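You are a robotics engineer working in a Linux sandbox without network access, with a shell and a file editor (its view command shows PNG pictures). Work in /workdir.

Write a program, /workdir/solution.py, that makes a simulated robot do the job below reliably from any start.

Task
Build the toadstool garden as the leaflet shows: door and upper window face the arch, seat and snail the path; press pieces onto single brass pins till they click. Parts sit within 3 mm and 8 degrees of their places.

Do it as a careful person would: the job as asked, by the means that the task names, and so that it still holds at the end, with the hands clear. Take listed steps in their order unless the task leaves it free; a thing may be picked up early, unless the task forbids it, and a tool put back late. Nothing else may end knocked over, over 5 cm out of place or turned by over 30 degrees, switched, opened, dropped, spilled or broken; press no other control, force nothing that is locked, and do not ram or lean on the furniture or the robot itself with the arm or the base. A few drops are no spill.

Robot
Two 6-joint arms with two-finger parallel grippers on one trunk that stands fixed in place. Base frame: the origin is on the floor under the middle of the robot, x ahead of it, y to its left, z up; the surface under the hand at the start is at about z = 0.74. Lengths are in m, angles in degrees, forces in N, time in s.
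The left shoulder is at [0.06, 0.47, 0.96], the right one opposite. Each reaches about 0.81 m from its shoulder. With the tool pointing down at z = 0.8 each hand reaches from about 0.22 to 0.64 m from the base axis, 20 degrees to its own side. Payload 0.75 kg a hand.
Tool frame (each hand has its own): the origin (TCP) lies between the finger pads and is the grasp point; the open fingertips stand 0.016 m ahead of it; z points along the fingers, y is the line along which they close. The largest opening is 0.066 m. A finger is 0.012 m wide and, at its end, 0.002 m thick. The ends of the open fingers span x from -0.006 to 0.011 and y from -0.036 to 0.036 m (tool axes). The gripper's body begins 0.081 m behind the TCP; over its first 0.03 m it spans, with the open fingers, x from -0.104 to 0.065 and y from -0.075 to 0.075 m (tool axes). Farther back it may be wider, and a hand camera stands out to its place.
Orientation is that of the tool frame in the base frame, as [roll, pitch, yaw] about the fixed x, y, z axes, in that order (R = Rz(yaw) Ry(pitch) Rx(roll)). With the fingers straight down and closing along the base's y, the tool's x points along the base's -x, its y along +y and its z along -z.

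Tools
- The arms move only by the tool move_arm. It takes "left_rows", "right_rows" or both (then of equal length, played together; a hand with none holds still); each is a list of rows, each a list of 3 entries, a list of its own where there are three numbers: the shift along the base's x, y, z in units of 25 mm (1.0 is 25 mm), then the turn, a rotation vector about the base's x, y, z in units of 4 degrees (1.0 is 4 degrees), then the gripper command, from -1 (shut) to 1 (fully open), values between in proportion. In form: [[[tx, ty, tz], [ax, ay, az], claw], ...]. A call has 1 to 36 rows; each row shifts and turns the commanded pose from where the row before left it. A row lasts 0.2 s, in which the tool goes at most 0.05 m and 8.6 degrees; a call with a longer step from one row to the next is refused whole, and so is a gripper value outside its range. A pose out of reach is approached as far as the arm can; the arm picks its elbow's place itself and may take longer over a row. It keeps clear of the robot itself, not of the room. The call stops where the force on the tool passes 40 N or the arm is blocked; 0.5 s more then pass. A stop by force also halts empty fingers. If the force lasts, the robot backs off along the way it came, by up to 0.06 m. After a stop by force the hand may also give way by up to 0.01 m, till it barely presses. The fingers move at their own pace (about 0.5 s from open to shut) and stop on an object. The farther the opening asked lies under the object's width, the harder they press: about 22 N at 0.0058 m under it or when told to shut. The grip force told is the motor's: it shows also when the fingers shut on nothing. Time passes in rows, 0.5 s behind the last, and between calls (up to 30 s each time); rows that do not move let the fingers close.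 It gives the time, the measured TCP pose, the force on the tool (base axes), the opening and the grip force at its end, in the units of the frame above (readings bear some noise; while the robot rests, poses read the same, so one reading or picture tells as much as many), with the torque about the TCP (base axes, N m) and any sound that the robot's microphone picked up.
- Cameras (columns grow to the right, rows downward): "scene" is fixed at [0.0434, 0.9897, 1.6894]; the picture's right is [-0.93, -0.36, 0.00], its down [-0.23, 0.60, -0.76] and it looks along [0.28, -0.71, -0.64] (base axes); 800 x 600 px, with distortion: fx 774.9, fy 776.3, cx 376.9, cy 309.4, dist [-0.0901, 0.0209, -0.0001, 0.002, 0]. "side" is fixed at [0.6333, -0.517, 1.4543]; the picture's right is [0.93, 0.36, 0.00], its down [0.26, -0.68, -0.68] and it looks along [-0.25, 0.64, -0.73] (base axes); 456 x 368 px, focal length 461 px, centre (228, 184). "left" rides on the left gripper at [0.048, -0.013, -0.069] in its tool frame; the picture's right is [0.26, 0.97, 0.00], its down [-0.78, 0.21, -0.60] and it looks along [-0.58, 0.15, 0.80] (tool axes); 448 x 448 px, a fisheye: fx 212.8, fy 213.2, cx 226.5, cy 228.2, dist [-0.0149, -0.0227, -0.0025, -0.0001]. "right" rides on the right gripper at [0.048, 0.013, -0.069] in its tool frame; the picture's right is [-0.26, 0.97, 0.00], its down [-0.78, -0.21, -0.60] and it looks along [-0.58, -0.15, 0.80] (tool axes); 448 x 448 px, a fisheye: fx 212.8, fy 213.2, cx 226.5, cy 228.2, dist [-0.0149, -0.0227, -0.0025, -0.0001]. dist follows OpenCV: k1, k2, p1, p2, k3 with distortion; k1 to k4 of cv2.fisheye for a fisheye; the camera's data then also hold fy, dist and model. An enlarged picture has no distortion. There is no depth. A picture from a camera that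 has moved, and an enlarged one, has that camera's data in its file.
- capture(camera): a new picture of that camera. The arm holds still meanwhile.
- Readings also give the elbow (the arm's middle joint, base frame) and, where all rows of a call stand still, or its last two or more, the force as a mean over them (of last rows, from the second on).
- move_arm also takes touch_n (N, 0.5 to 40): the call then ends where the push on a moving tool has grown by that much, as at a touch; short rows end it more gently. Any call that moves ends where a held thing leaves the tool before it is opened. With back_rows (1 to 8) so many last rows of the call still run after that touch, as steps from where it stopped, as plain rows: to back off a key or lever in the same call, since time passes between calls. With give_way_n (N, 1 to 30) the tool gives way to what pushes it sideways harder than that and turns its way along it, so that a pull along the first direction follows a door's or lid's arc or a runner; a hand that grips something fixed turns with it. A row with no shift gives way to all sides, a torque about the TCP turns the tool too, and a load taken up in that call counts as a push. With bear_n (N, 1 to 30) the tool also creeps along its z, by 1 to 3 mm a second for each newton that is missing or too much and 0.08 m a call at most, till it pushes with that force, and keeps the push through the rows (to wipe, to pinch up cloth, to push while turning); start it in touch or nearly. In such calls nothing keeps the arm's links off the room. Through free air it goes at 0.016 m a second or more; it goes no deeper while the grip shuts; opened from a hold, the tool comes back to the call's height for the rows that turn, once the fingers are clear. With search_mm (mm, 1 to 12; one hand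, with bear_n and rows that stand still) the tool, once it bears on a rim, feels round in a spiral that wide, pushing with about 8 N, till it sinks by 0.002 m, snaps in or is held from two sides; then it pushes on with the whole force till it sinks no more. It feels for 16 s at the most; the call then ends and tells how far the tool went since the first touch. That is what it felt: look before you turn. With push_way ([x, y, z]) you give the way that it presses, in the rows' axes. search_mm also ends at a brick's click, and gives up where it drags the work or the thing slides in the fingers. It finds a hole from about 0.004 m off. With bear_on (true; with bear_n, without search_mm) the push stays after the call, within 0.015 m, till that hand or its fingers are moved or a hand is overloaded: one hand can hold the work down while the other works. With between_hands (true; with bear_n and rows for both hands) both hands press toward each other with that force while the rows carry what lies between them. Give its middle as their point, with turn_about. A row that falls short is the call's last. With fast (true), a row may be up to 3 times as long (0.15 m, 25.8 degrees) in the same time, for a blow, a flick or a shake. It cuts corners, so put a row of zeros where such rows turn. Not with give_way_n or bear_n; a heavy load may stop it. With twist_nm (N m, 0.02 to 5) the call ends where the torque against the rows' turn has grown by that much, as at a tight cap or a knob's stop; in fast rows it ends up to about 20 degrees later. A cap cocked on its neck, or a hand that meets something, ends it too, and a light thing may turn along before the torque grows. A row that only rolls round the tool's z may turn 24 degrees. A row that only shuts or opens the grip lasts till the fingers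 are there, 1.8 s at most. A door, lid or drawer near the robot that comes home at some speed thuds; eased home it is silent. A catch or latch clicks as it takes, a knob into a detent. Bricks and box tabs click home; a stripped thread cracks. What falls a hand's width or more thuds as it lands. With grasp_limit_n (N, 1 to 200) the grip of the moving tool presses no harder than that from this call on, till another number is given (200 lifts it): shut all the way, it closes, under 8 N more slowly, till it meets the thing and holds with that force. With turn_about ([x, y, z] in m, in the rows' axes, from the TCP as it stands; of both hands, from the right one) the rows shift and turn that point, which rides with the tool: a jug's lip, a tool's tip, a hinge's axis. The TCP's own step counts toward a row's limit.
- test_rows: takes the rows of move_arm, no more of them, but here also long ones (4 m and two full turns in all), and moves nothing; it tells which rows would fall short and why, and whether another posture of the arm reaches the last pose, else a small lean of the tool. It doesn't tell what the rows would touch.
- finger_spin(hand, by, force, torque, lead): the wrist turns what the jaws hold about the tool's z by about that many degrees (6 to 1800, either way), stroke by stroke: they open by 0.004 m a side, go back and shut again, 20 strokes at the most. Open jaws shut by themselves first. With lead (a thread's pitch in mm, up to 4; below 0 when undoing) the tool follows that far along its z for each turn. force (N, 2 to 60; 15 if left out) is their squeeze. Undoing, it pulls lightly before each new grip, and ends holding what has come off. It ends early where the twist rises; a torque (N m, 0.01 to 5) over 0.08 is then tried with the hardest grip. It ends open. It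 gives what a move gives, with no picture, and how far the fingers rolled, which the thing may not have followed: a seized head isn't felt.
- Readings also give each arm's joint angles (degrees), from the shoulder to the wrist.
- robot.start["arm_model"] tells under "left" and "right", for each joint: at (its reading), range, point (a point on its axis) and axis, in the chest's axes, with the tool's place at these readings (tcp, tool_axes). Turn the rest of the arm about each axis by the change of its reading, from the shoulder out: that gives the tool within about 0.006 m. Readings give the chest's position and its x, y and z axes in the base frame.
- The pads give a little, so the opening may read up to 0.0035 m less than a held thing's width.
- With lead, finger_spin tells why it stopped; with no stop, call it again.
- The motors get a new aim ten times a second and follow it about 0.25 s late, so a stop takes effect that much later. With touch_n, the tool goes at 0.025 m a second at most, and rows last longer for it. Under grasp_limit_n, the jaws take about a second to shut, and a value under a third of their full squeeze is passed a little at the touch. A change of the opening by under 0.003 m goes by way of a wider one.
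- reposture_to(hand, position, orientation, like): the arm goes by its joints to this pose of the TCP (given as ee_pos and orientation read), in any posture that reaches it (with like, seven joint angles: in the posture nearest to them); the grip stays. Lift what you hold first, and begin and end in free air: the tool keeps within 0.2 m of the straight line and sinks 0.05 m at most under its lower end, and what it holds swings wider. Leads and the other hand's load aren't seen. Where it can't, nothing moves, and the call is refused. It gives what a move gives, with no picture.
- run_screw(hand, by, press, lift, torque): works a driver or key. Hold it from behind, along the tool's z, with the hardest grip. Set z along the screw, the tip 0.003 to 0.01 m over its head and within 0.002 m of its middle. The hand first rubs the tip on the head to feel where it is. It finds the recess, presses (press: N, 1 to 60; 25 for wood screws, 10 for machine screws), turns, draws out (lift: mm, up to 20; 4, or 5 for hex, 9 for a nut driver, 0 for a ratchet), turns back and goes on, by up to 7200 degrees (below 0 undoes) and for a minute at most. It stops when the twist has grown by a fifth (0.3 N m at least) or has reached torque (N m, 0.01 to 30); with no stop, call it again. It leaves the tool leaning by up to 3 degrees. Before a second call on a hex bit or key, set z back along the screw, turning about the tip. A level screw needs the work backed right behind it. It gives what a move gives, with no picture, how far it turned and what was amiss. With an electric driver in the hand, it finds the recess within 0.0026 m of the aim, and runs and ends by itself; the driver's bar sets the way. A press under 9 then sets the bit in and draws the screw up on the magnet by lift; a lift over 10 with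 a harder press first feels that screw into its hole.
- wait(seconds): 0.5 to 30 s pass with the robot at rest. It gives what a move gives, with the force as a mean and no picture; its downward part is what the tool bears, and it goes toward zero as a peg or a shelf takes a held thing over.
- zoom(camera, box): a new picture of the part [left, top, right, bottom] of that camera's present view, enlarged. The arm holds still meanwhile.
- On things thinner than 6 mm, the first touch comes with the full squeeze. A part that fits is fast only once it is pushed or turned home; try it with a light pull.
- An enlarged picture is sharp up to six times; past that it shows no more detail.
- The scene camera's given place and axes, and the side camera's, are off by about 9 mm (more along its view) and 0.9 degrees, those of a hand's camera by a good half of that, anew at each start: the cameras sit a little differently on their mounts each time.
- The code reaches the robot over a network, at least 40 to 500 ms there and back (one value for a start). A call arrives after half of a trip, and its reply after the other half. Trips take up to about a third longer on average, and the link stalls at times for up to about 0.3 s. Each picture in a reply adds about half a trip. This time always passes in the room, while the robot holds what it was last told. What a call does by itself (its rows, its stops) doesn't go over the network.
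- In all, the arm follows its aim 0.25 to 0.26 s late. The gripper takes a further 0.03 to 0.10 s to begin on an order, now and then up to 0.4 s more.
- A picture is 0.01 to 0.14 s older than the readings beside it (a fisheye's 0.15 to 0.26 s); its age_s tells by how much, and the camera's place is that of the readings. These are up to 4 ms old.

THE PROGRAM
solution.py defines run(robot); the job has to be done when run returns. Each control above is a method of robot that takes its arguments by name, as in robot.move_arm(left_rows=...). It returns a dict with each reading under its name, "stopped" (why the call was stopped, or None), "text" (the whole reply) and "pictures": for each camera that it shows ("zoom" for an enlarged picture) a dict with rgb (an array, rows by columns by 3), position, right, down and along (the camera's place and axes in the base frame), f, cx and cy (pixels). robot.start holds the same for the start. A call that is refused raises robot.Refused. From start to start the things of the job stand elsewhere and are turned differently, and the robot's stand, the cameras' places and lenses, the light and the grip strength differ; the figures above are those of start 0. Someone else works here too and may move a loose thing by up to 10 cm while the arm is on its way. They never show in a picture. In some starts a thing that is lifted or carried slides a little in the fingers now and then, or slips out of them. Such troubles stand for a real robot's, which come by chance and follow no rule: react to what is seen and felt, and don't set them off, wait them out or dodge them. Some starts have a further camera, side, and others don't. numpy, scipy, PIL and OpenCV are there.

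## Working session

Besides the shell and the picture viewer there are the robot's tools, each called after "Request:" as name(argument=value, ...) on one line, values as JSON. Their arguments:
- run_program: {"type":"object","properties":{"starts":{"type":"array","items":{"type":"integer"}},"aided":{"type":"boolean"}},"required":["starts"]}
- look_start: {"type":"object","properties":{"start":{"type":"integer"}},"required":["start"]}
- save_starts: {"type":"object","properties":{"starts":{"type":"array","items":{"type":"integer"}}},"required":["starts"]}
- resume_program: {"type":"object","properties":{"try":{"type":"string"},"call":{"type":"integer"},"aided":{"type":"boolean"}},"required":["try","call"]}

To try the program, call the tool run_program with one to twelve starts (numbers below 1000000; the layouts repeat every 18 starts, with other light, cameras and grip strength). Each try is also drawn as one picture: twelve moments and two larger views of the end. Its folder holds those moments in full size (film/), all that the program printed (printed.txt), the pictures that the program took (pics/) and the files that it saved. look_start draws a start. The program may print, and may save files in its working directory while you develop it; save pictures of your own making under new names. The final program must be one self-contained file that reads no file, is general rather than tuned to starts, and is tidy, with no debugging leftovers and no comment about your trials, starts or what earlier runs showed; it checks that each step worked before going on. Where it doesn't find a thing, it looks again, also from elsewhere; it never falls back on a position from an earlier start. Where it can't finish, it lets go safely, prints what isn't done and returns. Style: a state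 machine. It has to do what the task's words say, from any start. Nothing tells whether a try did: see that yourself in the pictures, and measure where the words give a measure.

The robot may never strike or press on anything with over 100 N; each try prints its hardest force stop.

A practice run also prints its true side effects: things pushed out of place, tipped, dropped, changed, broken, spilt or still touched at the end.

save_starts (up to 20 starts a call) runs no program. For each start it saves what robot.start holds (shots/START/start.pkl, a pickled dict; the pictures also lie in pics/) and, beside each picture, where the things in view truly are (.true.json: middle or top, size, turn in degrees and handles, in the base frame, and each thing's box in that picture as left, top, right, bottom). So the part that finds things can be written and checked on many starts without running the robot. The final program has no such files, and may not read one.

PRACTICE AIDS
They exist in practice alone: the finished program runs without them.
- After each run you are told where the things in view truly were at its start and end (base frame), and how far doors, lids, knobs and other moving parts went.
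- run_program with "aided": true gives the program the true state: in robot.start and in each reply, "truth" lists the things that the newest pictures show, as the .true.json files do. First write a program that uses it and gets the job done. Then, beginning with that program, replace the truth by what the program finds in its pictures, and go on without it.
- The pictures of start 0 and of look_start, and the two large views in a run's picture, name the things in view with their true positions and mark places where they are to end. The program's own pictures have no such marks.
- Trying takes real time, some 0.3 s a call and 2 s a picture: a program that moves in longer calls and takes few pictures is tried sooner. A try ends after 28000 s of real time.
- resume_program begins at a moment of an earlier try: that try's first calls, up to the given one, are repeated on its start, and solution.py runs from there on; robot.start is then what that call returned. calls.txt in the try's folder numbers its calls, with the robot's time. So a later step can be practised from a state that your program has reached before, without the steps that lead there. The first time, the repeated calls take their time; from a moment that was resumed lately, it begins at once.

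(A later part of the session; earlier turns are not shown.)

Request:
run_program(starts=[147,148,149,150,151,152,153,154,155])

```text
start 147: the program ran to its end; ended at 1010 s after 828 calls; force stops 0; side effects: none; picture: runs/039_start147/film.png
truly, at the start (base frame, m): garden base middle [0.458, 0.012, 0.753], turned -86.0 degrees; picket fence middle [0.587, -0.269, 0.755], turned 100.0 degrees; picket fence middle [0.602, 0.121, 0.755], turned 141.0 degrees; picket fence middle [0.313, -0.248, 0.755], turned -156.0 degrees; picket fence middle [0.318, -0.087, 0.755], turned -3.0 degrees; rose arch middle [0.601, -0.041, 0.768], turned -72.0 degrees; blue garden seat middle [0.331, -0.145, 0.755], turned 89.0 degrees; orange snail middle [0.629, -0.127, 0.756], turned -64.0 degrees; battery tea light middle [0.326, 0.19, 0.757], turned -97.0 degrees; lower cottage storey middle [0.402, 0.21, 0.763], turned -63.0 degrees; upper cottage storey middle [0.487, 0.228, 0.767], turned -114.0 degrees; red cottage roof middle [0.593, 0.248, 0.771], turned -87.0 degrees; stone well middle [0.624, -0.188, 0.75], turned -104.0 degrees; tiny yellow toadstool middle [0.388, -0.204, 0.758], turned 133.0 degrees; tiny purple toadstool middle [0.315, -0.199, 0.758], turned 122.0 degrees; tiny orange toadstool middle [0.458, -0.198, 0.758], turned -121.0 degrees
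truly, at the end (base frame, m): garden base middle [0.458, 0.012, 0.753], turned -86.0 degrees; picket fence middle [0.415, 0.115, 0.773], turned -176.0 degrees; picket fence middle [0.384, 0.061, 0.773], turned 94.0 degrees; picket fence middle [0.429, -0.096, 0.773], turned 4.0 degrees; picket fence middle [0.39, -0.048, 0.773], turned 94.0 degrees; rose arch middle [0.387, 0.007, 0.786], turned -87.0 degrees; blue garden seat middle [0.427, -0.023, 0.773], turned -177.0 degrees; orange snail middle [0.481, -0.083, 0.774], turned -87.0 degrees; battery tea light middle [0.49, 0.013, 0.775], turned 11.0 degrees; lower cottage storey middle [0.49, 0.014, 0.781], turned -87.0 degrees; upper cottage storey middle [0.491, 0.015, 0.824], turned -86.0 degrees; red cottage roof middle [0.49, 0.015, 0.872], turned -125.0 degrees; stone well middle [0.429, -0.063, 0.768], turned -40.0 degrees; tiny yellow toadstool middle [0.463, 0.084, 0.776], turned 174.0 degrees; tiny purple toadstool middle [0.417, 0.079, 0.776], turned 115.0 degrees; tiny orange toadstool middle [0.469, -0.043, 0.776], turned -41.0 degrees
the garden is built

start 148: the program ran to its end; ended at 1141 s after 884 calls; force stops 0; side effects: none; picture: runs/039_start148/film.png
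truly, at the start (base frame, m): garden base middle [0.476, 0.07, 0.753], turned 89.0 degrees; picket fence middle [0.632, -0.169, 0.755], turned 120.0 degrees; picket fence middle [0.547, -0.189, 0.755], turned -136.0 degrees; picket fence middle [0.631, 0.145, 0.755], turned 12.0 degrees; picket fence middle [0.371, -0.104, 0.755], turned -93.0 degrees; rose arch middle [0.503, -0.121, 0.768], turned -113.0 degrees; blue garden seat middle [0.405, -0.182, 0.755], turned 36.0 degrees; orange snail middle [0.657, -0.077, 0.756], turned 75.0 degrees; battery tea light middle [0.272, 0.097, 0.757], turned -102.0 degrees; lower cottage storey middle [0.406, 0.245, 0.763], turned -80.0 degrees; upper cottage storey middle [0.498, 0.301, 0.767], turned -131.0 degrees; red cottage roof middle [0.618, 0.281, 0.771], turned -73.0 degrees; stone well middle [0.435, -0.133, 0.75], turned -101.0 degrees; tiny yellow toadstool middle [0.352, 0.058, 0.758], turned -104.0 degrees; tiny purple toadstool middle [0.297, -0.146, 0.758], turned -131.0 degrees; tiny orange toadstool middle [0.3, 0.191, 0.758], turned -56.0 degrees
truly, at the end (base frame, m): garden base middle [0.476, 0.07, 0.753], turned 89.0 degrees; picket fence middle [0.548, 0.124, 0.773], turned 89.0 degrees; picket fence middle [0.511, -0.036, 0.773], turned 179.0 degrees; picket fence middle [0.546, 0.014, 0.773], turned -91.0 degrees; picket fence middle [0.513, 0.175, 0.773], turned 0.0 degrees; rose arch middle [0.547, 0.069, 0.786], turned -91.0 degrees; blue garden seat middle [0.51, 0.103, 0.773], turned -1.0 degrees; orange snail middle [0.46, 0.166, 0.774], turned 89.0 degrees; battery tea light middle [0.444, 0.07, 0.775], turned -88.0 degrees; lower cottage storey middle [0.443, 0.071, 0.781], turned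 89.0 degrees; upper cottage storey middle [0.443, 0.071, 0.824], turned 91.0 degrees; red cottage roof middle [0.443, 0.072, 0.872], turned -105.0 degrees; stone well middle [0.511, 0.142, 0.768], turned -123.0 degrees; tiny yellow toadstool middle [0.465, -0.002, 0.776], turned -115.0 degrees; tiny purple toadstool middle [0.511, -0.001, 0.776], turned -164.0 degrees; tiny orange toadstool middle [0.468, 0.125, 0.776], turned 4.0 degrees
trouble: the seat is not where it was
the garden is built

start 149: the program ran to its end; ended at 1003 s after 752 calls; force stops 0; side effects: none; picture: runs/039_start149/film.png
truly, at the start (base frame, m): garden base middle [0.487, -0.077, 0.753], turned -178.0 degrees; picket fence middle [0.709, -0.314, 0.755], turned -129.0 degrees; picket fence middle [0.656, -0.23, 0.755], turned 94.0 degrees; picket fence middle [0.426, -0.268, 0.755], turned 76.0 degrees; picket fence middle [0.479, -0.242, 0.755], turned -115.0 degrees; rose arch middle [0.597, -0.28, 0.768], turned -84.0 degrees; blue garden seat middle [0.49, -0.341, 0.755], turned -51.0 degrees; orange snail middle [0.574, -0.217, 0.756], turned -92.0 degrees; battery tea light middle [0.318, 0.142, 0.757], turned -91.0 degrees; lower cottage storey middle [0.394, 0.066, 0.763], turned -76.0 degrees; upper cottage storey middle [0.425, 0.158, 0.767], turned -101.0 degrees; red cottage roof middle [0.618, 0.077, 0.771], turned -92.0 degrees; stone well middle [0.283, -0.262, 0.75], turned -46.0 degrees; tiny yellow toadstool middle [0.288, -0.315, 0.758], turned 20.0 degrees; tiny purple toadstool middle [0.337, -0.356, 0.758], turned -176.0 degrees; tiny orange toadstool middle [0.575, -0.337, 0.758], turned 130.0 degrees
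truly, at the end (base frame, m): garden base middle [0.486, -0.078, 0.753], turned -178.0 degrees; picket fence middle [0.539, -0.005, 0.773], turned -178.0 degrees; picket fence middle [0.591, -0.039, 0.773], turned 92.0 degrees; picket fence middle [0.429, -0.009, 0.773], turned 1.0 degrees; picket fence middle [0.379, -0.045, 0.773], turned -89.0 degrees; rose arch middle [0.484, -0.007, 0.786], turned -178.0 degrees; blue garden seat middle [0.452, -0.047, 0.773], turned 92.0 degrees; orange snail middle [0.391, -0.098, 0.774], turned -177.0 degrees; battery tea light middle [0.486, -0.11, 0.775], turned -92.0 degrees; lower cottage storey middle [0.488, -0.109, 0.781], turned -179.0 degrees; upper cottage storey middle [0.489, -0.11, 0.824], turned -178.0 degrees; red cottage roof middle [0.488, -0.11, 0.872], turned -88.0 degrees; stone well middle [0.412, -0.046, 0.768], turned -9.0 degrees; tiny yellow toadstool middle [0.558, -0.086, 0.776], turned -31.0 degrees; tiny purple toadstool middle [0.555, -0.04, 0.776], turned -139.0 degrees; tiny orange toadstool middle [0.431, -0.088, 0.776], turned 169.0 degrees
the garden is built

start 150: the program ran to its end; ended at 1015 s after 845 calls; force stops 0; side effects: none; picture: runs/039_start150/film.png
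truly, at the start (base frame, m): garden base middle [0.482, 0.062, 0.753], turned -90.0 degrees; picket fence middle [0.336, -0.148, 0.755], turned -14.0 degrees; picket fence middle [0.403, -0.162, 0.755], turned 48.0 degrees; picket fence middle [0.64, 0.05, 0.755], turned -79.0 degrees; picket fence middle [0.355, 0.013, 0.755], turned 127.0 degrees; rose arch middle [0.487, -0.122, 0.768], turned -84.0 degrees; blue garden seat middle [0.498, -0.191, 0.755], turned 101.0 degrees; orange snail middle [0.366, 0.075, 0.756], turned -85.0 degrees; battery tea light middle [0.416, 0.321, 0.757], turned -167.0 degrees; lower cottage storey middle [0.383, 0.245, 0.763], turned -58.0 degrees; upper cottage storey middle [0.512, 0.319, 0.767], turned -101.0 degrees; red cottage roof middle [0.622, 0.26, 0.771], turned -178.0 degrees; stone well middle [0.372, -0.097, 0.75], turned -59.0 degrees; tiny yellow toadstool middle [0.611, -0.159, 0.758], turned 107.0 degrees; tiny purple toadstool middle [0.661, -0.195, 0.758], turned -87.0 degrees; tiny orange toadstool middle [0.64, -0.044, 0.758], turned -56.0 degrees
truly, at the end (base frame, m): garden base middle [0.482, 0.062, 0.753], turned -90.0 degrees; picket fence middle [0.446, -0.044, 0.773], turned 0.0 degrees; picket fence middle [0.411, 0.007, 0.773], turned 90.0 degrees; picket fence middle [0.446, 0.168, 0.773], turned 0.0 degrees; picket fence middle [0.41, 0.117, 0.773], turned 90.0 degrees; rose arch middle [0.411, 0.062, 0.786], turned -90.0 degrees; blue garden seat middle [0.449, 0.029, 0.773], turned 180.0 degrees; orange snail middle [0.499, -0.034, 0.774], turned -90.0 degrees; battery tea light middle [0.514, 0.062, 0.775], turned 70.0 degrees; lower cottage storey middle [0.514, 0.063, 0.781],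 turned -90.0 degrees; upper cottage storey middle [0.513, 0.064, 0.824], turned -89.0 degrees; red cottage roof middle [0.513, 0.064, 0.872], turned 166.0 degrees; stone well middle [0.448, -0.011, 0.768], turned 13.0 degrees; tiny yellow toadstool middle [0.492, 0.134, 0.776], turned 179.0 degrees; tiny purple toadstool middle [0.446, 0.132, 0.776], turned -163.0 degrees; tiny orange toadstool middle [0.49, 0.007, 0.776], turned 22.0 degrees
the garden is built

start 151: the program ran to its end; ended at 1053 s after 786 calls; force stops 0; side effects: none; picture: runs/039_start151/film.png
truly, at the start (base frame, m): garden base middle [0.482, 0.012, 0.753], turned -90.0 degrees; picket fence middle [0.605, -0.178, 0.755], turned -84.0 degrees; picket fence middle [0.467, -0.247, 0.755], turned 20.0 degrees; picket fence middle [0.605, -0.087, 0.755], turned 75.0 degrees; picket fence middle [0.306, -0.216, 0.755], turned 129.0 degrees; rose arch middle [0.53, -0.147, 0.768], turned -81.0 degrees; blue garden seat middle [0.549, -0.281, 0.755], turned -93.0 degrees; orange snail middle [0.426, -0.14, 0.756], turned -137.0 degrees; battery tea light middle [0.49, 0.208, 0.757], turned 59.0 degrees; lower cottage storey middle [0.344, 0.015, 0.763], turned 16.0 degrees; upper cottage storey middle [0.365, 0.211, 0.767], turned 139.0 degrees; red cottage roof middle [0.603, 0.258, 0.771], turned 4.0 degrees; stone well middle [0.391, -0.205, 0.75], turned -54.0 degrees; tiny yellow toadstool middle [0.344, -0.08, 0.758], turned -179.0 degrees; tiny purple toadstool middle [0.544, -0.223, 0.758], turned -116.0 degrees; tiny orange toadstool middle [0.607, 0.025, 0.758], turned 13.0 degrees
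truly, at the end (base frame, m): garden base middle [0.482, 0.012, 0.753], turned -90.0 degrees; picket fence middle [0.445, 0.118, 0.773], turned 0.0 degrees; picket fence middle [0.411, -0.043, 0.773], turned 90.0 degrees; picket fence middle [0.411, 0.067, 0.773], turned 90.0 degrees; picket fence middle [0.446, -0.094, 0.773], turned 0.0 degrees; rose arch middle [0.411, 0.012, 0.786], turned -91.0 degrees; blue garden seat middle [0.449, -0.021, 0.773], turned 180.0 degrees; orange snail middle [0.499, -0.085, 0.774], turned -91.0 degrees; battery tea light middle [0.514, 0.012, 0.775], turned 74.0 degrees; lower cottage storey middle [0.514, 0.011, 0.781], turned -90.0 degrees; upper cottage storey middle [0.514, 0.011, 0.824], turned -90.0 degrees; red cottage roof middle [0.514, 0.011, 0.872], turned -40.0 degrees; stone well middle [0.448, -0.061, 0.768], turned 1.0 degrees; tiny yellow toadstool middle [0.492, 0.084, 0.776], turned -151.0 degrees; tiny purple toadstool middle [0.446, 0.082, 0.776], turned -20.0 degrees; tiny orange toadstool middle [0.49, -0.043, 0.776], turned -39.0 degrees
the garden is built

start 152: the program ran to its end; ended at 950 s after 777 calls; force stops 0; side effects: none; picture: runs/039_start152/film.png
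truly, at the start (base frame, m): garden base middle [0.47, -0.099, 0.753], turned -89.0 degrees; picket fence middle [0.542, -0.284, 0.755], turned -153.0 degrees; picket fence middle [0.605, -0.135, 0.755], turned -176.0 degrees; picket fence middle [0.68, -0.268, 0.755], turned 84.0 degrees; picket fence middle [0.723, -0.301, 0.755], turned -50.0 degrees; rose arch middle [0.594, -0.203, 0.768], turned -75.0 degrees; blue garden seat middle [0.586, -0.341, 0.755], turned -130.0 degrees; orange snail middle [0.486, -0.277, 0.756], turned 51.0 degrees; battery tea light middle [0.292, 0.161, 0.757], turned -133.0 degrees; lower cottage storey middle [0.397, 0.143, 0.763], turned -67.0 degrees; upper cottage storey middle [0.485, 0.142, 0.767], turned -110.0 degrees; red cottage roof middle [0.585, 0.13, 0.771], turned -92.0 degrees; stone well middle [0.357, -0.252, 0.75], turned -85.0 degrees; tiny yellow toadstool middle [0.427, -0.266, 0.758], turned -28.0 degrees; tiny purple toadstool middle [0.326, -0.172, 0.758], turned -133.0 degrees; tiny orange toadstool middle [0.282, -0.25, 0.758], turned 111.0 degrees
truly, at the end (base frame, m): garden base middle [0.47, -0.099, 0.753], turned -89.0 degrees; picket fence middle [0.4, -0.155, 0.773], turned -89.0 degrees; picket fence middle [0.397, -0.046, 0.773], turned -89.0 degrees; picket fence middle [0.429, 0.009, 0.778], turned 10.0 degrees; picket fence middle [0.436, -0.206, 0.773], turned 2.0 degrees; rose arch middle [0.399, -0.101, 0.786], turned -89.0 degrees; blue garden seat middle [0.437, -0.133, 0.773], turned -179.0 degrees; orange snail middle [0.488, -0.196, 0.774], turned -89.0 degrees; battery tea light middle [0.502, -0.098, 0.775], turned -101.0 degrees; lower cottage storey middle [0.501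, -0.098, 0.781], turned -88.0 degrees; upper cottage storey middle [0.501, -0.099, 0.824], turned -88.0 degrees; red cottage roof middle [0.501, -0.098, 0.872], turned -153.0 degrees; stone well middle [0.437, -0.173, 0.768], turned -21.0 degrees; tiny yellow toadstool middle [0.478, -0.027, 0.776], turned 17.0 degrees; tiny purple toadstool middle [0.432, -0.03, 0.776], turned -136.0 degrees; tiny orange toadstool middle [0.479, -0.154, 0.776], turned -25.0 degrees
the garden is built

start 153: the program ran to its end; ended at 1244 s after 871 calls; force stops 0; side effects: none; picture: runs/039_start153/film.png
truly, at the start (base frame, m): garden base middle [0.487, 0.029, 0.753], turned -91.0 degrees; picket fence middle [0.636, -0.174, 0.755], turned 133.0 degrees; picket fence middle [0.666, -0.268, 0.755], turned -4.0 degrees; picket fence middle [0.572, -0.173, 0.755], turned 78.0 degrees; picket fence middle [0.295, -0.042, 0.755], turned -167.0 degrees; rose arch middle [0.52, -0.203, 0.768], turned -97.0 degrees; blue garden seat middle [0.317, -0.089, 0.755], turned 160.0 degrees; orange snail middle [0.352, -0.029, 0.756], turned 7.0 degrees; battery tea light middle [0.311, 0.178, 0.757], turned -77.0 degrees; lower cottage storey middle [0.392, 0.223, 0.763], turned -172.0 degrees; upper cottage storey middle [0.648, 0.039, 0.767], turned -15.0 degrees; red cottage roof middle [0.603, 0.245, 0.771], turned 165.0 degrees; stone well middle [0.433, -0.233, 0.75], turned -1.0 degrees; tiny yellow toadstool middle [0.404, -0.18, 0.758], turned -163.0 degrees; tiny purple toadstool middle [0.355, -0.261, 0.758], turned -136.0 degrees; tiny orange toadstool middle [0.282, 0.115, 0.758], turned 80.0 degrees
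truly, at the end (base frame, m): garden base middle [0.487, 0.029, 0.753], turned -91.0 degrees; picket fence middle [0.452, 0.136, 0.773], turned -1.0 degrees; picket fence middle [0.417, 0.085, 0.773], turned 89.0 degrees; picket fence middle [0.415, -0.025, 0.773], turned 89.0 degrees; picket fence middle [0.45, -0.076, 0.773], turned 179.0 degrees; rose arch middle [0.416, 0.03, 0.786], turned -90.0 degrees; blue garden seat middle [0.454, -0.003, 0.773], turned 180.0 degrees; orange snail middle [0.503, -0.068, 0.774], turned -91.0 degrees; battery tea light middle [0.519, 0.029, 0.775], turned -126.0 degrees; lower cottage storey middle [0.52, 0.029, 0.781], turned -90.0 degrees; upper cottage storey middle [0.52, 0.03, 0.824], turned -90.0 degrees; red cottage roof middle [0.521, 0.03, 0.872], turned 164.0 degrees; stone well middle [0.452, -0.043, 0.768], turned 18.0 degrees; tiny yellow toadstool middle [0.498, 0.101, 0.776], turned -115.0 degrees; tiny purple toadstool middle [0.452, 0.1, 0.776], turned -121.0 degrees; tiny orange toadstool middle [0.494, -0.026, 0.776], turned 125.0 degrees
trouble: the seat is not where it was
the garden is built

start 154: the program ran to its end; ended at 1104 s after 709 calls; force stops 0; side effects: none; picture: runs/039_start154/film.png
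truly, at the start (base frame, m): garden base middle [0.482, -0.088, 0.753], turned -90.0 degrees; picket fence middle [0.51, -0.318, 0.755], turned -105.0 degrees; picket fence middle [0.423, -0.258, 0.755], turned 13.0 degrees; picket fence middle [0.32, -0.272, 0.755], turned -53.0 degrees; picket fence middle [0.605, -0.162, 0.755], turned 128.0 degrees; rose arch middle [0.546, -0.304, 0.768], turned -91.0 degrees; blue garden seat middle [0.594, -0.345, 0.755], turned 129.0 degrees; orange snail middle [0.292, -0.003, 0.756], turned 14.0 degrees; battery tea light middle [0.326, -0.069, 0.757], turned 159.0 degrees; lower cottage storey middle [0.389, 0.12, 0.763], turned -83.0 degrees; upper cottage storey middle [0.482, 0.116, 0.767], turned -98.0 degrees; red cottage roof middle [0.587, 0.139, 0.771], turned -88.0 degrees; stone well middle [0.276, 0.054, 0.75], turned 3.0 degrees; tiny yellow toadstool middle [0.274, -0.141, 0.758], turned 120.0 degrees; tiny purple toadstool middle [0.291, -0.197, 0.758], turned 33.0 degrees; tiny orange toadstool middle [0.326, -0.336, 0.758], turned 174.0 degrees
truly, at the end (base frame, m): garden base middle [0.482, -0.088, 0.753], turned -90.0 degrees; picket fence middle [0.411, -0.143, 0.773], turned -90.0 degrees; picket fence middle [0.41, -0.033, 0.773], turned 90.0 degrees; picket fence middle [0.446, -0.194, 0.773], turned 180.0 degrees; picket fence middle [0.446, 0.018, 0.773], turned -180.0 degrees; rose arch middle [0.411, -0.089, 0.786], turned -91.0 degrees; blue garden seat middle [0.449, -0.121, 0.773], turned -179.0 degrees; orange snail middle [0.499, -0.185, 0.774], turned -91.0 degrees; battery tea light middle [0.514, -0.088, 0.775], turned -175.0 degrees; lower cottage storey middle [0.514, -0.089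, 0.781], turned -90.0 degrees; upper cottage storey middle [0.514, -0.09, 0.824], turned -90.0 degrees; red cottage roof middle [0.514, -0.09, 0.872], turned -131.0 degrees; stone well middle [0.448, -0.161, 0.768], turned -54.0 degrees; tiny yellow toadstool middle [0.492, -0.016, 0.776], turned -13.0 degrees; tiny purple toadstool middle [0.446, -0.018, 0.776], turned 20.0 degrees; tiny orange toadstool middle [0.49, -0.143, 0.776], turned 114.0 degrees
the garden is built

start 155: the program ran to its end; ended at 1112 s after 807 calls; force stops 0; side effects: none; picture: runs/039_start155/film.png
truly, at the start (base frame, m): garden base middle [0.482, 0.112, 0.753], turned -90.0 degrees; picket fence middle [0.583, -0.14, 0.755], turned -18.0 degrees; picket fence middle [0.6, 0.216, 0.755], turned -100.0 degrees; picket fence middle [0.488, -0.123, 0.755], turned 110.0 degrees; picket fence middle [0.638, 0.105, 0.755], turned 90.0 degrees; rose arch middle [0.557, -0.076, 0.768], turned -79.0 degrees; blue garden seat middle [0.653, -0.074, 0.755], turned -179.0 degrees; orange snail middle [0.438, -0.055, 0.756], turned 91.0 degrees; battery tea light middle [0.286, 0.133, 0.757], turned -168.0 degrees; lower cottage storey middle [0.412, 0.32, 0.763], turned -73.0 degrees; upper cottage storey middle [0.533, 0.307, 0.767], turned -98.0 degrees; red cottage roof middle [0.653, 0.315, 0.771], turned -86.0 degrees; stone well middle [0.289, 0.06, 0.75], turned 59.0 degrees; tiny yellow toadstool middle [0.308, -0.043, 0.758], turned 88.0 degrees; tiny purple toadstool middle [0.363, 0.064, 0.758], turned 83.0 degrees; tiny orange toadstool middle [0.297, 0.202, 0.758], turned -56.0 degrees
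truly, at the end (base frame, m): garden base middle [0.482, 0.112, 0.753], turned -90.0 degrees; picket fence middle [0.446, 0.218, 0.773], turned 180.0 degrees; picket fence middle [0.411, 0.057, 0.773], turned -89.0 degrees; picket fence middle [0.446, 0.007, 0.773], turned 0.0 degrees; picket fence middle [0.411, 0.168, 0.773], turned -90.0 degrees; rose arch middle [0.411, 0.113, 0.786], turned -91.0 degrees; blue garden seat middle [0.449, 0.079, 0.773], turned 180.0 degrees; orange snail middle [0.499, 0.016, 0.774], turned -91.0 degrees; battery tea light middle [0.514, 0.112, 0.775], turned -43.0 degrees; lower cottage storey middle [0.513, 0.113, 0.781], turned -90.0 degrees; upper cottage storey middle [0.514, 0.113, 0.824], turned -89.0 degrees; red cottage roof middle [0.514, 0.113, 0.872], turned -115.0 degrees; stone well middle [0.448, 0.039, 0.768], turned 114.0 degrees; tiny yellow toadstool middle [0.492, 0.184, 0.776], turned 136.0 degrees; tiny purple toadstool middle [0.446, 0.182, 0.776], turned 10.0 degrees; tiny orange toadstool middle [0.49, 0.057, 0.776], turned 16.0 degrees
the garden is built
```

```bash
cd /workdir; ls runs/039_start152 runs/039_start152/film; cat /tmp/surv.py; cat /tmp/sheet.py; cat dev/ends.py; ls runs/039_start152/pics | wc -l
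```

```text
runs/039_start152:
calls.txt
film
film.png
pics
printed.txt
solution.py

runs/039_start152/film:
00_0s.png
01_42s.png
02_71s.png
03_118s.png
04_180s.png
05_227s.png
06_314s.png
07_391s.png
08_536s.png
09_738s.png
10_823s.png
11_950s.png
import sys,glob,json,numpy as np
d=sys.argv[1]
P=sorted(glob.glob(d+'/pics/*zoom.json'),key=lambda f:int(f.split('/')[-1].split('_')[0]))
J=[json.load(open(f)) for f in P]; N=[int(f.split('/')[-1].split('_')[0]) for f in P]
L=[l.split() for l in open(d+'/calls.txt')]
a,b=int(sys.argv[2]),int(sys.argv[3])
print(' '.join(f"{n}@{float(L[n-2][1]):.0f}({j['position'][0]:.2f},{j['position'][1]:.2f},{j['position'][2]:.2f})" for n,j in zip(N,J) if a<=n<=b))
import sys,cv2,numpy as np
d=sys.argv[1]; ims=[]
for n in sys.argv[2:]:
    im=cv2.resize(cv2.imread(f'{d}/pics/{int(n):03d}_zoom.png'),(370,370),interpolation=cv2.INTER_AREA)[::-1,::-1].copy(); cv2.putText(im,n,(3,14),0,0.5,(0,255,255),1); ims.append(im)
while len(ims)%4: ims.append(ims[0]*0)
cv2.imwrite('/workdir/dev/v.png',np.vstack([np.hstack(ims[i:i+4]) for i in range(0,len(ims),4)]))
import glob,sys,cv2,numpy as np,json
ims=[]
for d in sorted(glob.glob(f'/workdir/runs/{int(sys.argv[1]):03d}_start*'),key=lambda d:int(d.split('_start')[1])):
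    P=sorted(glob.glob(d+'/pics/*zoom.png'),key=lambda f:int(f.split('/')[-1].split('_')[0]))
    F=[json.load(open(f[:-3]+'json')) for f in P[-25:]]
    fs=[f.get('f') or f.get('focal') or f.get('fx') for f in F]; k=int(np.argmax(fs))
    k=max(i for i,f in enumerate(fs) if f>0.97*max(fs))
    col=[]
    for f in (P[-25:][k],P[-1]):
        im=cv2.resize(cv2.imread(f),(250,250),interpolation=cv2.INTER_AREA)[::-1,::-1].copy(); cv2.putText(im,d.split('_start')[1],(3,14),0,0.5,(0,255,255),1); col.append(im)
    ims.append(np.hstack(col))
while len(ims)%3: ims.append(ims[0]*0)
cv2.imwrite('/workdir/dev/v.png',np.vstack([np.hstack(ims[i:i+3]) for i in range(0,len(ims),3)]))
298
```

View /workdir/runs/039_start152/film.png

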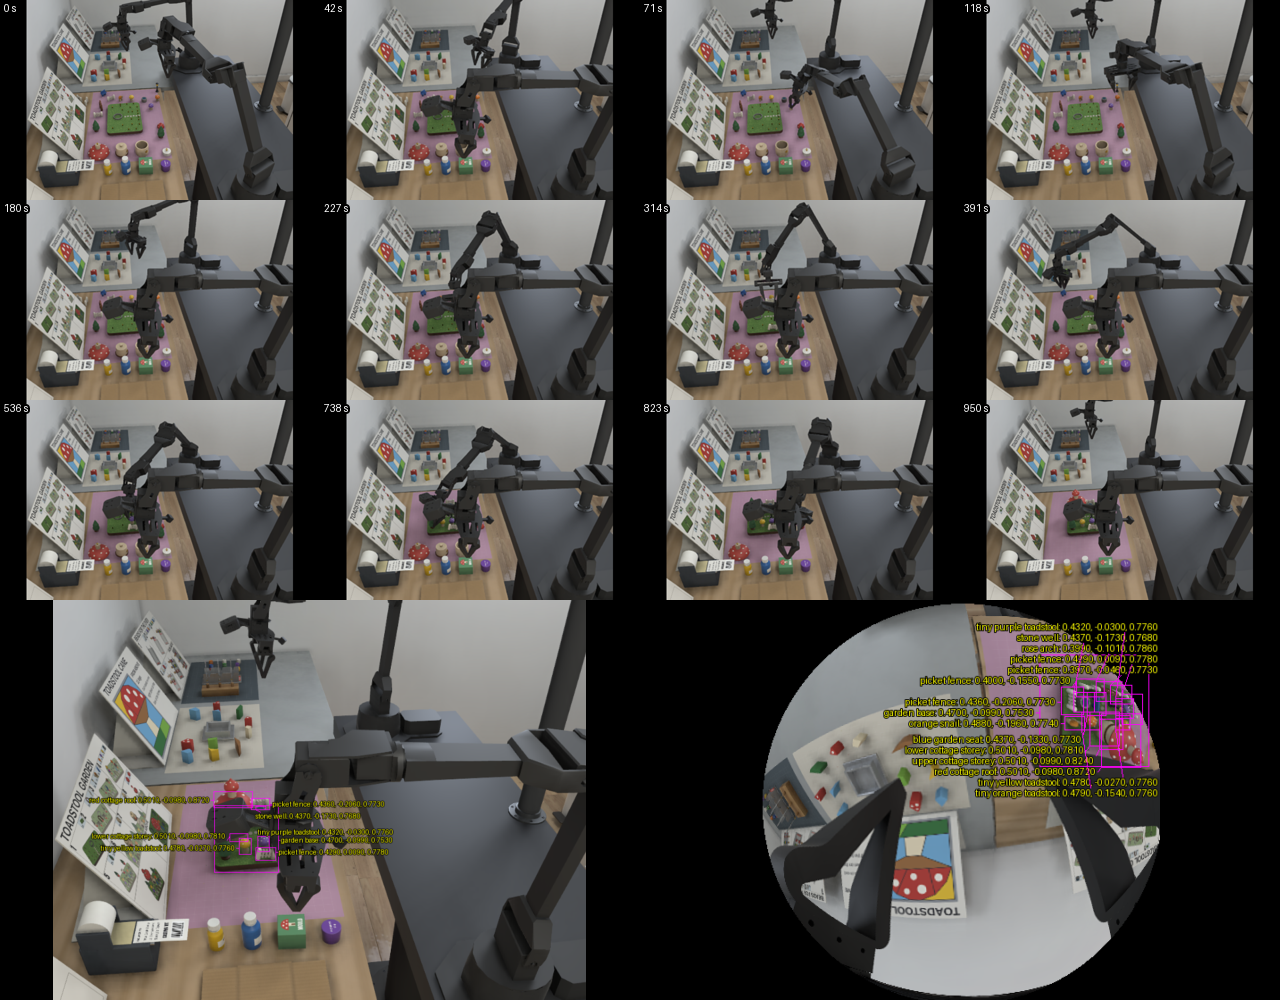

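```bash
cd /workdir && python /tmp/surv.py runs/039_start152 90 1000 | fold -w 220
```

```text
Traceback (most recent call last):
  File "/tmp/surv.py", line 7, in <module>
    print(' '.join(f"{n}@{float(L[n-2][1]):.0f}({j['position'][0]:.2f},{j['position'][1]:.2f},{j['position'][2]:.2f})" for n,j in zip(N,J) if a<=n<=b))
          ~~~~~~~~^^^^^^^^^^^^^^^^^^^^^^^^^^^^^^^^^^^^^^^^^^^^^^^^^^^^^^^^^^^^^^^^^^^^^^^^^^^^^^^^^^^^^^^^^^^^^^^^^^^^^^^^^^^^^^^^^^^^^^^^^^^^^^^^^^^^
  File "/tmp/surv.py", line 7, in <genexpr>
    print(' '.join(f"{n}@{float(L[n-2][1]):.0f}({j['position'][0]:.2f},{j['position'][1]:.2f},{j['position'][2]:.2f})" for n,j in zip(N,J) if a<=n<=b))
                                ~^^^^^
IndexError: list index out of range
```

```bash
cd /workdir && sed -i 's/L\[n-2\]/L[min(n-2,len(L)-1)]/' /tmp/surv.py; wc -l runs/039_start152/calls.txt; ls runs/039_start152/pics | tail -3; python /tmp/surv.py runs/039_start152 90 1000 | fold -w 220
```

```text
777 runs/039_start152/calls.txt
826_zoom.png
828_zoom.json
828_zoom.png
90@169(0.19,-0.38,1.05) 92@184(0.24,-0.22,1.05) 94@184(0.26,-0.05,1.05) 97@187(0.37,-0.03,1.01) 99@189(0.37,-0.23,1.05) 101@194(0.48,-0.09,0.98) 104@196(0.50,-0.20,1.02) 106@198(0.56,-0.35,1.02) 108@199(0.48,-0.33,1.05) 
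110@201(0.34,-0.37,1.05) 114@204(0.50,-0.29,0.87) 123@214(0.39,-0.19,0.87) 125@216(0.39,-0.20,0.86) 135@227(0.39,-0.19,0.85) 139@230(0.39,-0.19,0.89) 142@232(0.52,-0.13,0.85) 152@243(0.39,-0.13,0.86) 154@245(0.39,-0.13,0
.86) 167@263(0.39,-0.13,0.84) 170@265(0.39,-0.13,0.87) 174@268(0.64,-0.37,0.83) 186@280(0.33,0.04,0.86) 188@281(0.34,0.03,0.83) 208@304(0.33,0.03,0.83) 224@319(0.33,0.03,0.81) 227@322(0.33,0.03,0.84) 230@327(0.65,-0.35,0
.83) 241@341(0.43,-0.29,0.85) 243@342(0.43,-0.29,0.83) 255@352(0.43,-0.29,0.81) 258@356(0.43,-0.29,0.85) 261@359(0.60,-0.27,0.87) 272@374(0.39,-0.16,0.88) 274@376(0.39,-0.16,0.85) 287@392(0.39,-0.16,0.83) 290@394(0.39,-0
.16,0.89) 293@397(0.45,-0.31,0.87) 302@407(0.50,-0.14,0.90) 304@409(0.50,-0.15,0.87) 314@416(0.50,-0.14,0.85) 317@422(0.50,-0.14,0.89) 321@425(0.55,-0.37,0.87) 331@437(0.39,-0.12,0.92) 333@439(0.39,-0.12,0.87) 347@455(0.
39,-0.12,0.85) 350@457(0.39,-0.12,0.89) 353@463(0.23,-0.35,0.90) 366@474(0.40,-0.09,0.92) 368@475(0.40,-0.10,0.87) 379@487(0.40,-0.10,0.92) 382@497(0.31,-0.26,0.86) 392@504(0.43,-0.22,0.90) 394@506(0.42,-0.22,0.87) 409@5
26(0.42,-0.22,0.88) 413@529(0.28,-0.29,0.88) 423@537(0.45,-0.12,0.91) 425@539(0.45,-0.13,0.88) 438@553(0.45,-0.12,0.90) 441@556(0.30,-0.22,0.87) 450@566(0.41,-0.08,0.93) 452@568(0.41,-0.08,0.87) 474@594(0.41,-0.08,0.89) 
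477@600(0.36,-0.24,0.86) 486@609(0.41,-0.05,0.89) 488@615(0.41,-0.05,0.86) 506@636(0.41,-0.05,0.88) 510@639(0.25,0.19,0.88) 521@651(0.32,0.05,0.91) 533@661(0.30,0.03,0.88) 543@673(0.46,-0.13,0.90) 545@675(0.46,-0.12,0.87
) 559@690(0.46,-0.12,0.85) 562@693(0.46,-0.12,0.89) 565@695(0.27,0.01,0.90) 580@713(0.49,-0.22,0.88) 582@718(0.48,-0.21,0.86) 601@736(0.49,-0.22,0.92) 604@739(0.53,-0.06,0.86) 619@755(0.31,0.04,0.83) 629@768(0.27,0.07,0.
88) 641@777(0.46,-0.04,0.87) 642@781(0.46,-0.04,0.87) 644@787(0.45,-0.04,0.84) 662@807(0.45,-0.04,0.89) 665@814(0.37,0.06,0.85) 673@824(0.45,-0.17,0.88) 675@825(0.45,-0.17,0.85) 685@836(0.45,-0.17,0.83) 688@839(0.45,-0.1
7,0.86) 691@841(0.36,-0.10,0.94) 695@844(0.44,0.18,0.89) 704@858(0.29,0.07,0.88) 716@870(0.28,-0.01,0.88) 728@885(0.46,-0.16,0.92) 730@886(0.46,-0.15,0.91) 741@896(0.46,-0.15,0.89) 748@909(0.46,-0.15,0.93) 751@911(0.36,-
0.10,0.98) 755@915(0.51,0.12,0.85) 768@930(0.45,-0.02,0.93) 769@931(0.45,-0.02,0.93) 771@934(0.46,-0.02,0.92) 772@934(0.46,-0.02,0.92) 786@950(0.45,-0.02,0.90) 787@950(0.45,-0.02,0.90) 793@950(0.45,-0.02,0.96) 794@950(0.
45,-0.02,0.96) 798@950(0.29,-0.07,0.86) 809@950(0.45,-0.13,1.00) 811@950(0.45,-0.13,0.99) 823@950(0.45,-0.13,1.01) 826@950(0.26,-0.14,1.05) 828@950(0.48,-0.32,1.05)
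```

```bash
cd /workdir && python /tmp/sheet.py runs/039_start152 174 186 188 208 224 227 533 629 716 826 828 486
```

```text
(no output)
```

View /workdir/dev/v.png

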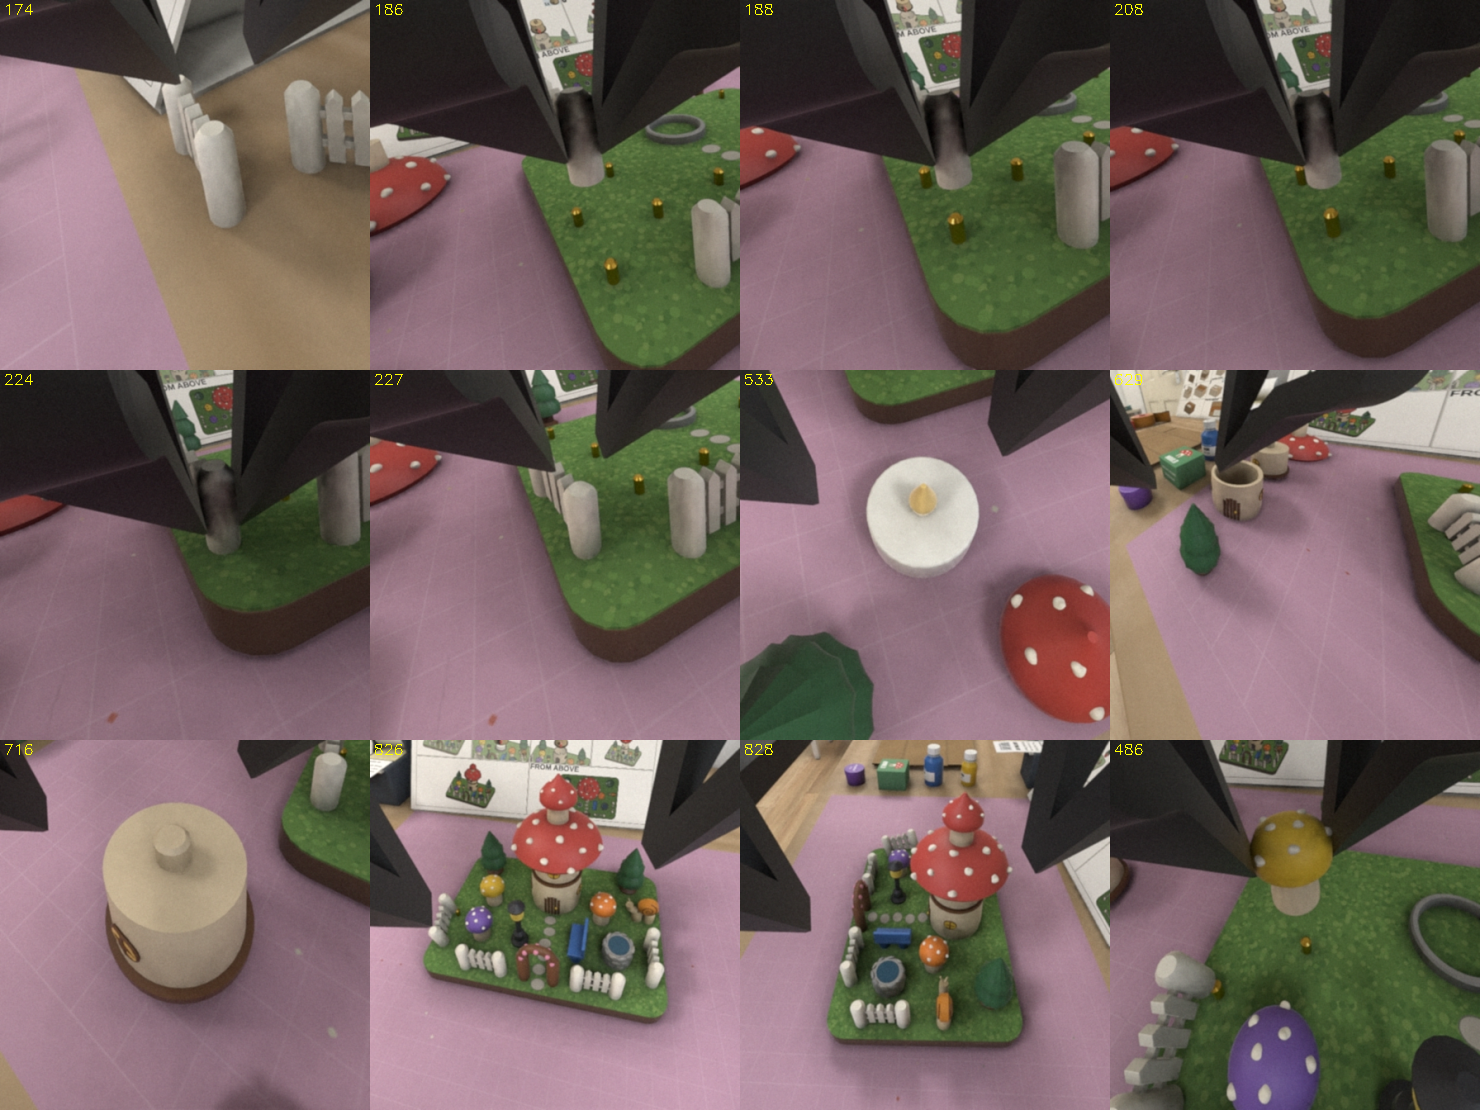

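```bash
cd /workdir; cat dev/tr.py; cat dev/rv.py; ls runs | awk -F_ '{print $1}' | sort -u | tail -20 | tr '\n' ' '; df -h /workdir | tail -1
```

```text
"""truth analysis: python tr.py RUN : jumps of loose things and in-hand errors"""
from rv import *
NAMES={'picket fence':FENCE,'rose arch':ARCH,'blue garden seat':SEAT,'orange snail':SNAIL,'battery tea light':TEA_LIGHT,'lower cottage storey':LOWER,'upper cottage storey':UPPER,'red cottage roof':ROOF,'stone well':WELL,'tiny yellow toadstool':YELLOW,'tiny purple toadstool':PURPLE,'tiny orange toadstool':ORANGE}
def truths(r): return [c[2].get('truth') for c in r.calls() if c[0]=='zoom']
if __name__=='__main__':
  for d in sorted(glob.glob(f'/workdir/runs/{int(sys.argv[1]):03d}_start*')):
    r=Run(int(sys.argv[1]),int(d.split('_start')[1])); T=truths(r); out=[]; rows=[]
    for t,i,a in r.keep:
        if t in('held','look') and T[i]:
            k=K[a[0]]; c=[x for x in T[i] if NAMES.get(x['name']) is k]
            if not c: continue
            P=apply(a[1],k.skin); mid=apply(a[1],(k.skin.max(0)+k.skin.min(0))/2); x=min(c,key=lambda x:norm(x['centre']-mid)); e=(x['centre']-mid)/MM
            rows.append((i,t,k,e,x,a[1],mid))
    X=np.array([[1,*r[6][:2]] for r in rows]); E=np.array([r[3] for r in rows]); w=np.ones(len(E))
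    for _ in range(5): res=E-X@np.linalg.lstsq(X*w[:,None],E*w[:,None],rcond=None)[0]; w=1/np.sqrt(1+(res**2).sum(1))
    for (i,t,k,_,x,p,_),e in zip(rows,res):
        if norm(e)>float(sys.argv[2]) or x['tilt']>4: out.append(f"{i}{t[0]}:{k.name[:3]}{e.round().astype(int)}t{x['tilt']}/{lean_of(p)/DEG:.0f}".replace(' ',','))
    print(d.split('_start')[1],' '.join(out)[:700])
"""run viewer: Run(n,start).pic(i), .sheet([...])"""
from t1 import *
import glob,os
def stream(p):
    out=[]
    if not os.path.exists(p): return out
    with open(p,'rb') as f:
        while True:
            try: out.append(pickle.load(f))
            except EOFError: return out
K={k.name:k for k in KINDS}
class Run:
    def __init__(s,n,start=None):
        s.dir=glob.glob(f'/workdir/runs/{n:03d}_start{"*" if start is None else start}')[0]; s.shots=stream(s.dir+'/shots.pkl'); s.keep=stream(s.dir+'/keep.pkl'); s.start=pickle.load(open(s.dir+'/start.pkl','rb'))
        s.A={k:Arm(types.SimpleNamespace(start=s.start),k) for k in('left','right')}
        for t,i,a in s.keep:
            if t=='cal':
                s.base=a[0]
                for k,v in a[1].items(): s.A[k].offsets,s.A[k].mount,s.A[k].gain,s.A[k].root=v
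    def pic(s,i):
        x=dict(s.shots[i])
        if int(s.dir.split('/')[-1][:3])<=32: x['gain']=(GRASS+12)/(GRASS/x['gain']+12)
        pass; d=dict(x['data']); d['rgb']=cv2.imdecode(d['rgb'],1)
        return Picture(d,x['tool']@x['mount'],x['gain'],[Solid('black',apply(inv(x['mount']),p*MM)/MM) for p in finger_points(x['opening'])])
    def image(s,i,size=300,crop=1.0):
        p=s.pic(i); sc=2; im=cv2.resize((255*np.clip(p.rgb/240,0,1)**0.8).astype(np.uint8),None,fx=sc,fy=sc,interpolation=cv2.INTER_CUBIC); c=np.array([448,448])
        for t,j,a in s.keep:
            if j==i and len(a)==2 and isinstance(a[0],str):
                for q in ((trace(p,K[a[0]].shape,a[1],spacing=4).pixels+.5)*sc).astype(int): cv2.circle(im,tuple(q.tolist()),1 if crop<.7 else 2,(0,255,255),-1)
                c=(p.project(apply(a[1],(0,0,K[a[0]].height/2)))*sc).astype(int)
        h=int(448*crop); c=np.clip(c,h,896-h); im=cv2.resize(im[c[1]-h:c[1]+h,c[0]-h:c[0]+h],(size,size),interpolation=cv2.INTER_AREA)[::-1,::-1].copy()
        cv2.putText(im,str(i),(3,14),0,0.5,(255,255,0),1); return im
    def calls(s): return stream(s.dir+'/calls.pkl')
def sheet(n,start,idx,cols=5,size=300,crop=1.0):
    r=Run(n,start); show([r.image(i,size,crop) for i in idx],cols)
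def job_at(r,k=0):
    """Job rebuilt as it was after its k-th survey"""
    t,i,a=[x for x in r.keep if x[0]=='survey'][k]
    j=Job.__new__(Job); j.__dict__.update(Job(types.SimpleNamespace(start=r.start)).__dict__); j.arms=tuple(r.A.values()); j.base=a[1]; j.table=a[1][2,3]-LAWN_HEIGHT
    j.loose=[Piece(K[n],p) for n,p in a[0]]; j.built={LEAFLET[n]:p for n,p in a[2].items()}; j.pics=[r.pic(n) for n in range(i-(19 if int(r.dir.split('/')[-1][:3])>19 else 17),i+1)]
    j.mat=find_mat(j.pics,j.table); j.clutter=carve_clutter(j.pics,j.table,j.mat,[(p.kind.shape,p.place) for p in j.pieces()]+[(PLINTH,j.base)]); return j
def topview(j,clutter=True):
    W=[on_level(p,p.open_view.astype(np.float32),j.table) for p in j.pics]; im=sum(on_level(p,p.rgb,j.table)*w[...,None] for p,w in zip(j.pics,W))/(sum(W)[...,None]+1e-3)
    im=np.clip(im,0,255).astype(np.uint8); H=j.clutter; c=cv2.applyColorMap(np.clip((H-j.table)/0.2*255,0,255).astype(np.uint8),cv2.COLORMAP_JET)[...,::-1]; m=(H>j.table)&clutter
    im[m]=im[m]*0.55+c[m]*0.45; return im.transpose(1,0,2)[::-1,::-1].copy()
if __name__=='__main__':
    a=sys.argv; sheet(int(a[1]),int(a[2]),eval(a[3]),*[eval(x) for x in a[4:]])
019 020 021 022 023 024 025 026 027 028 029 030 031 032 034 035 036 037 038 039 /dev/vda        252G   12G   70G  14% /
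```

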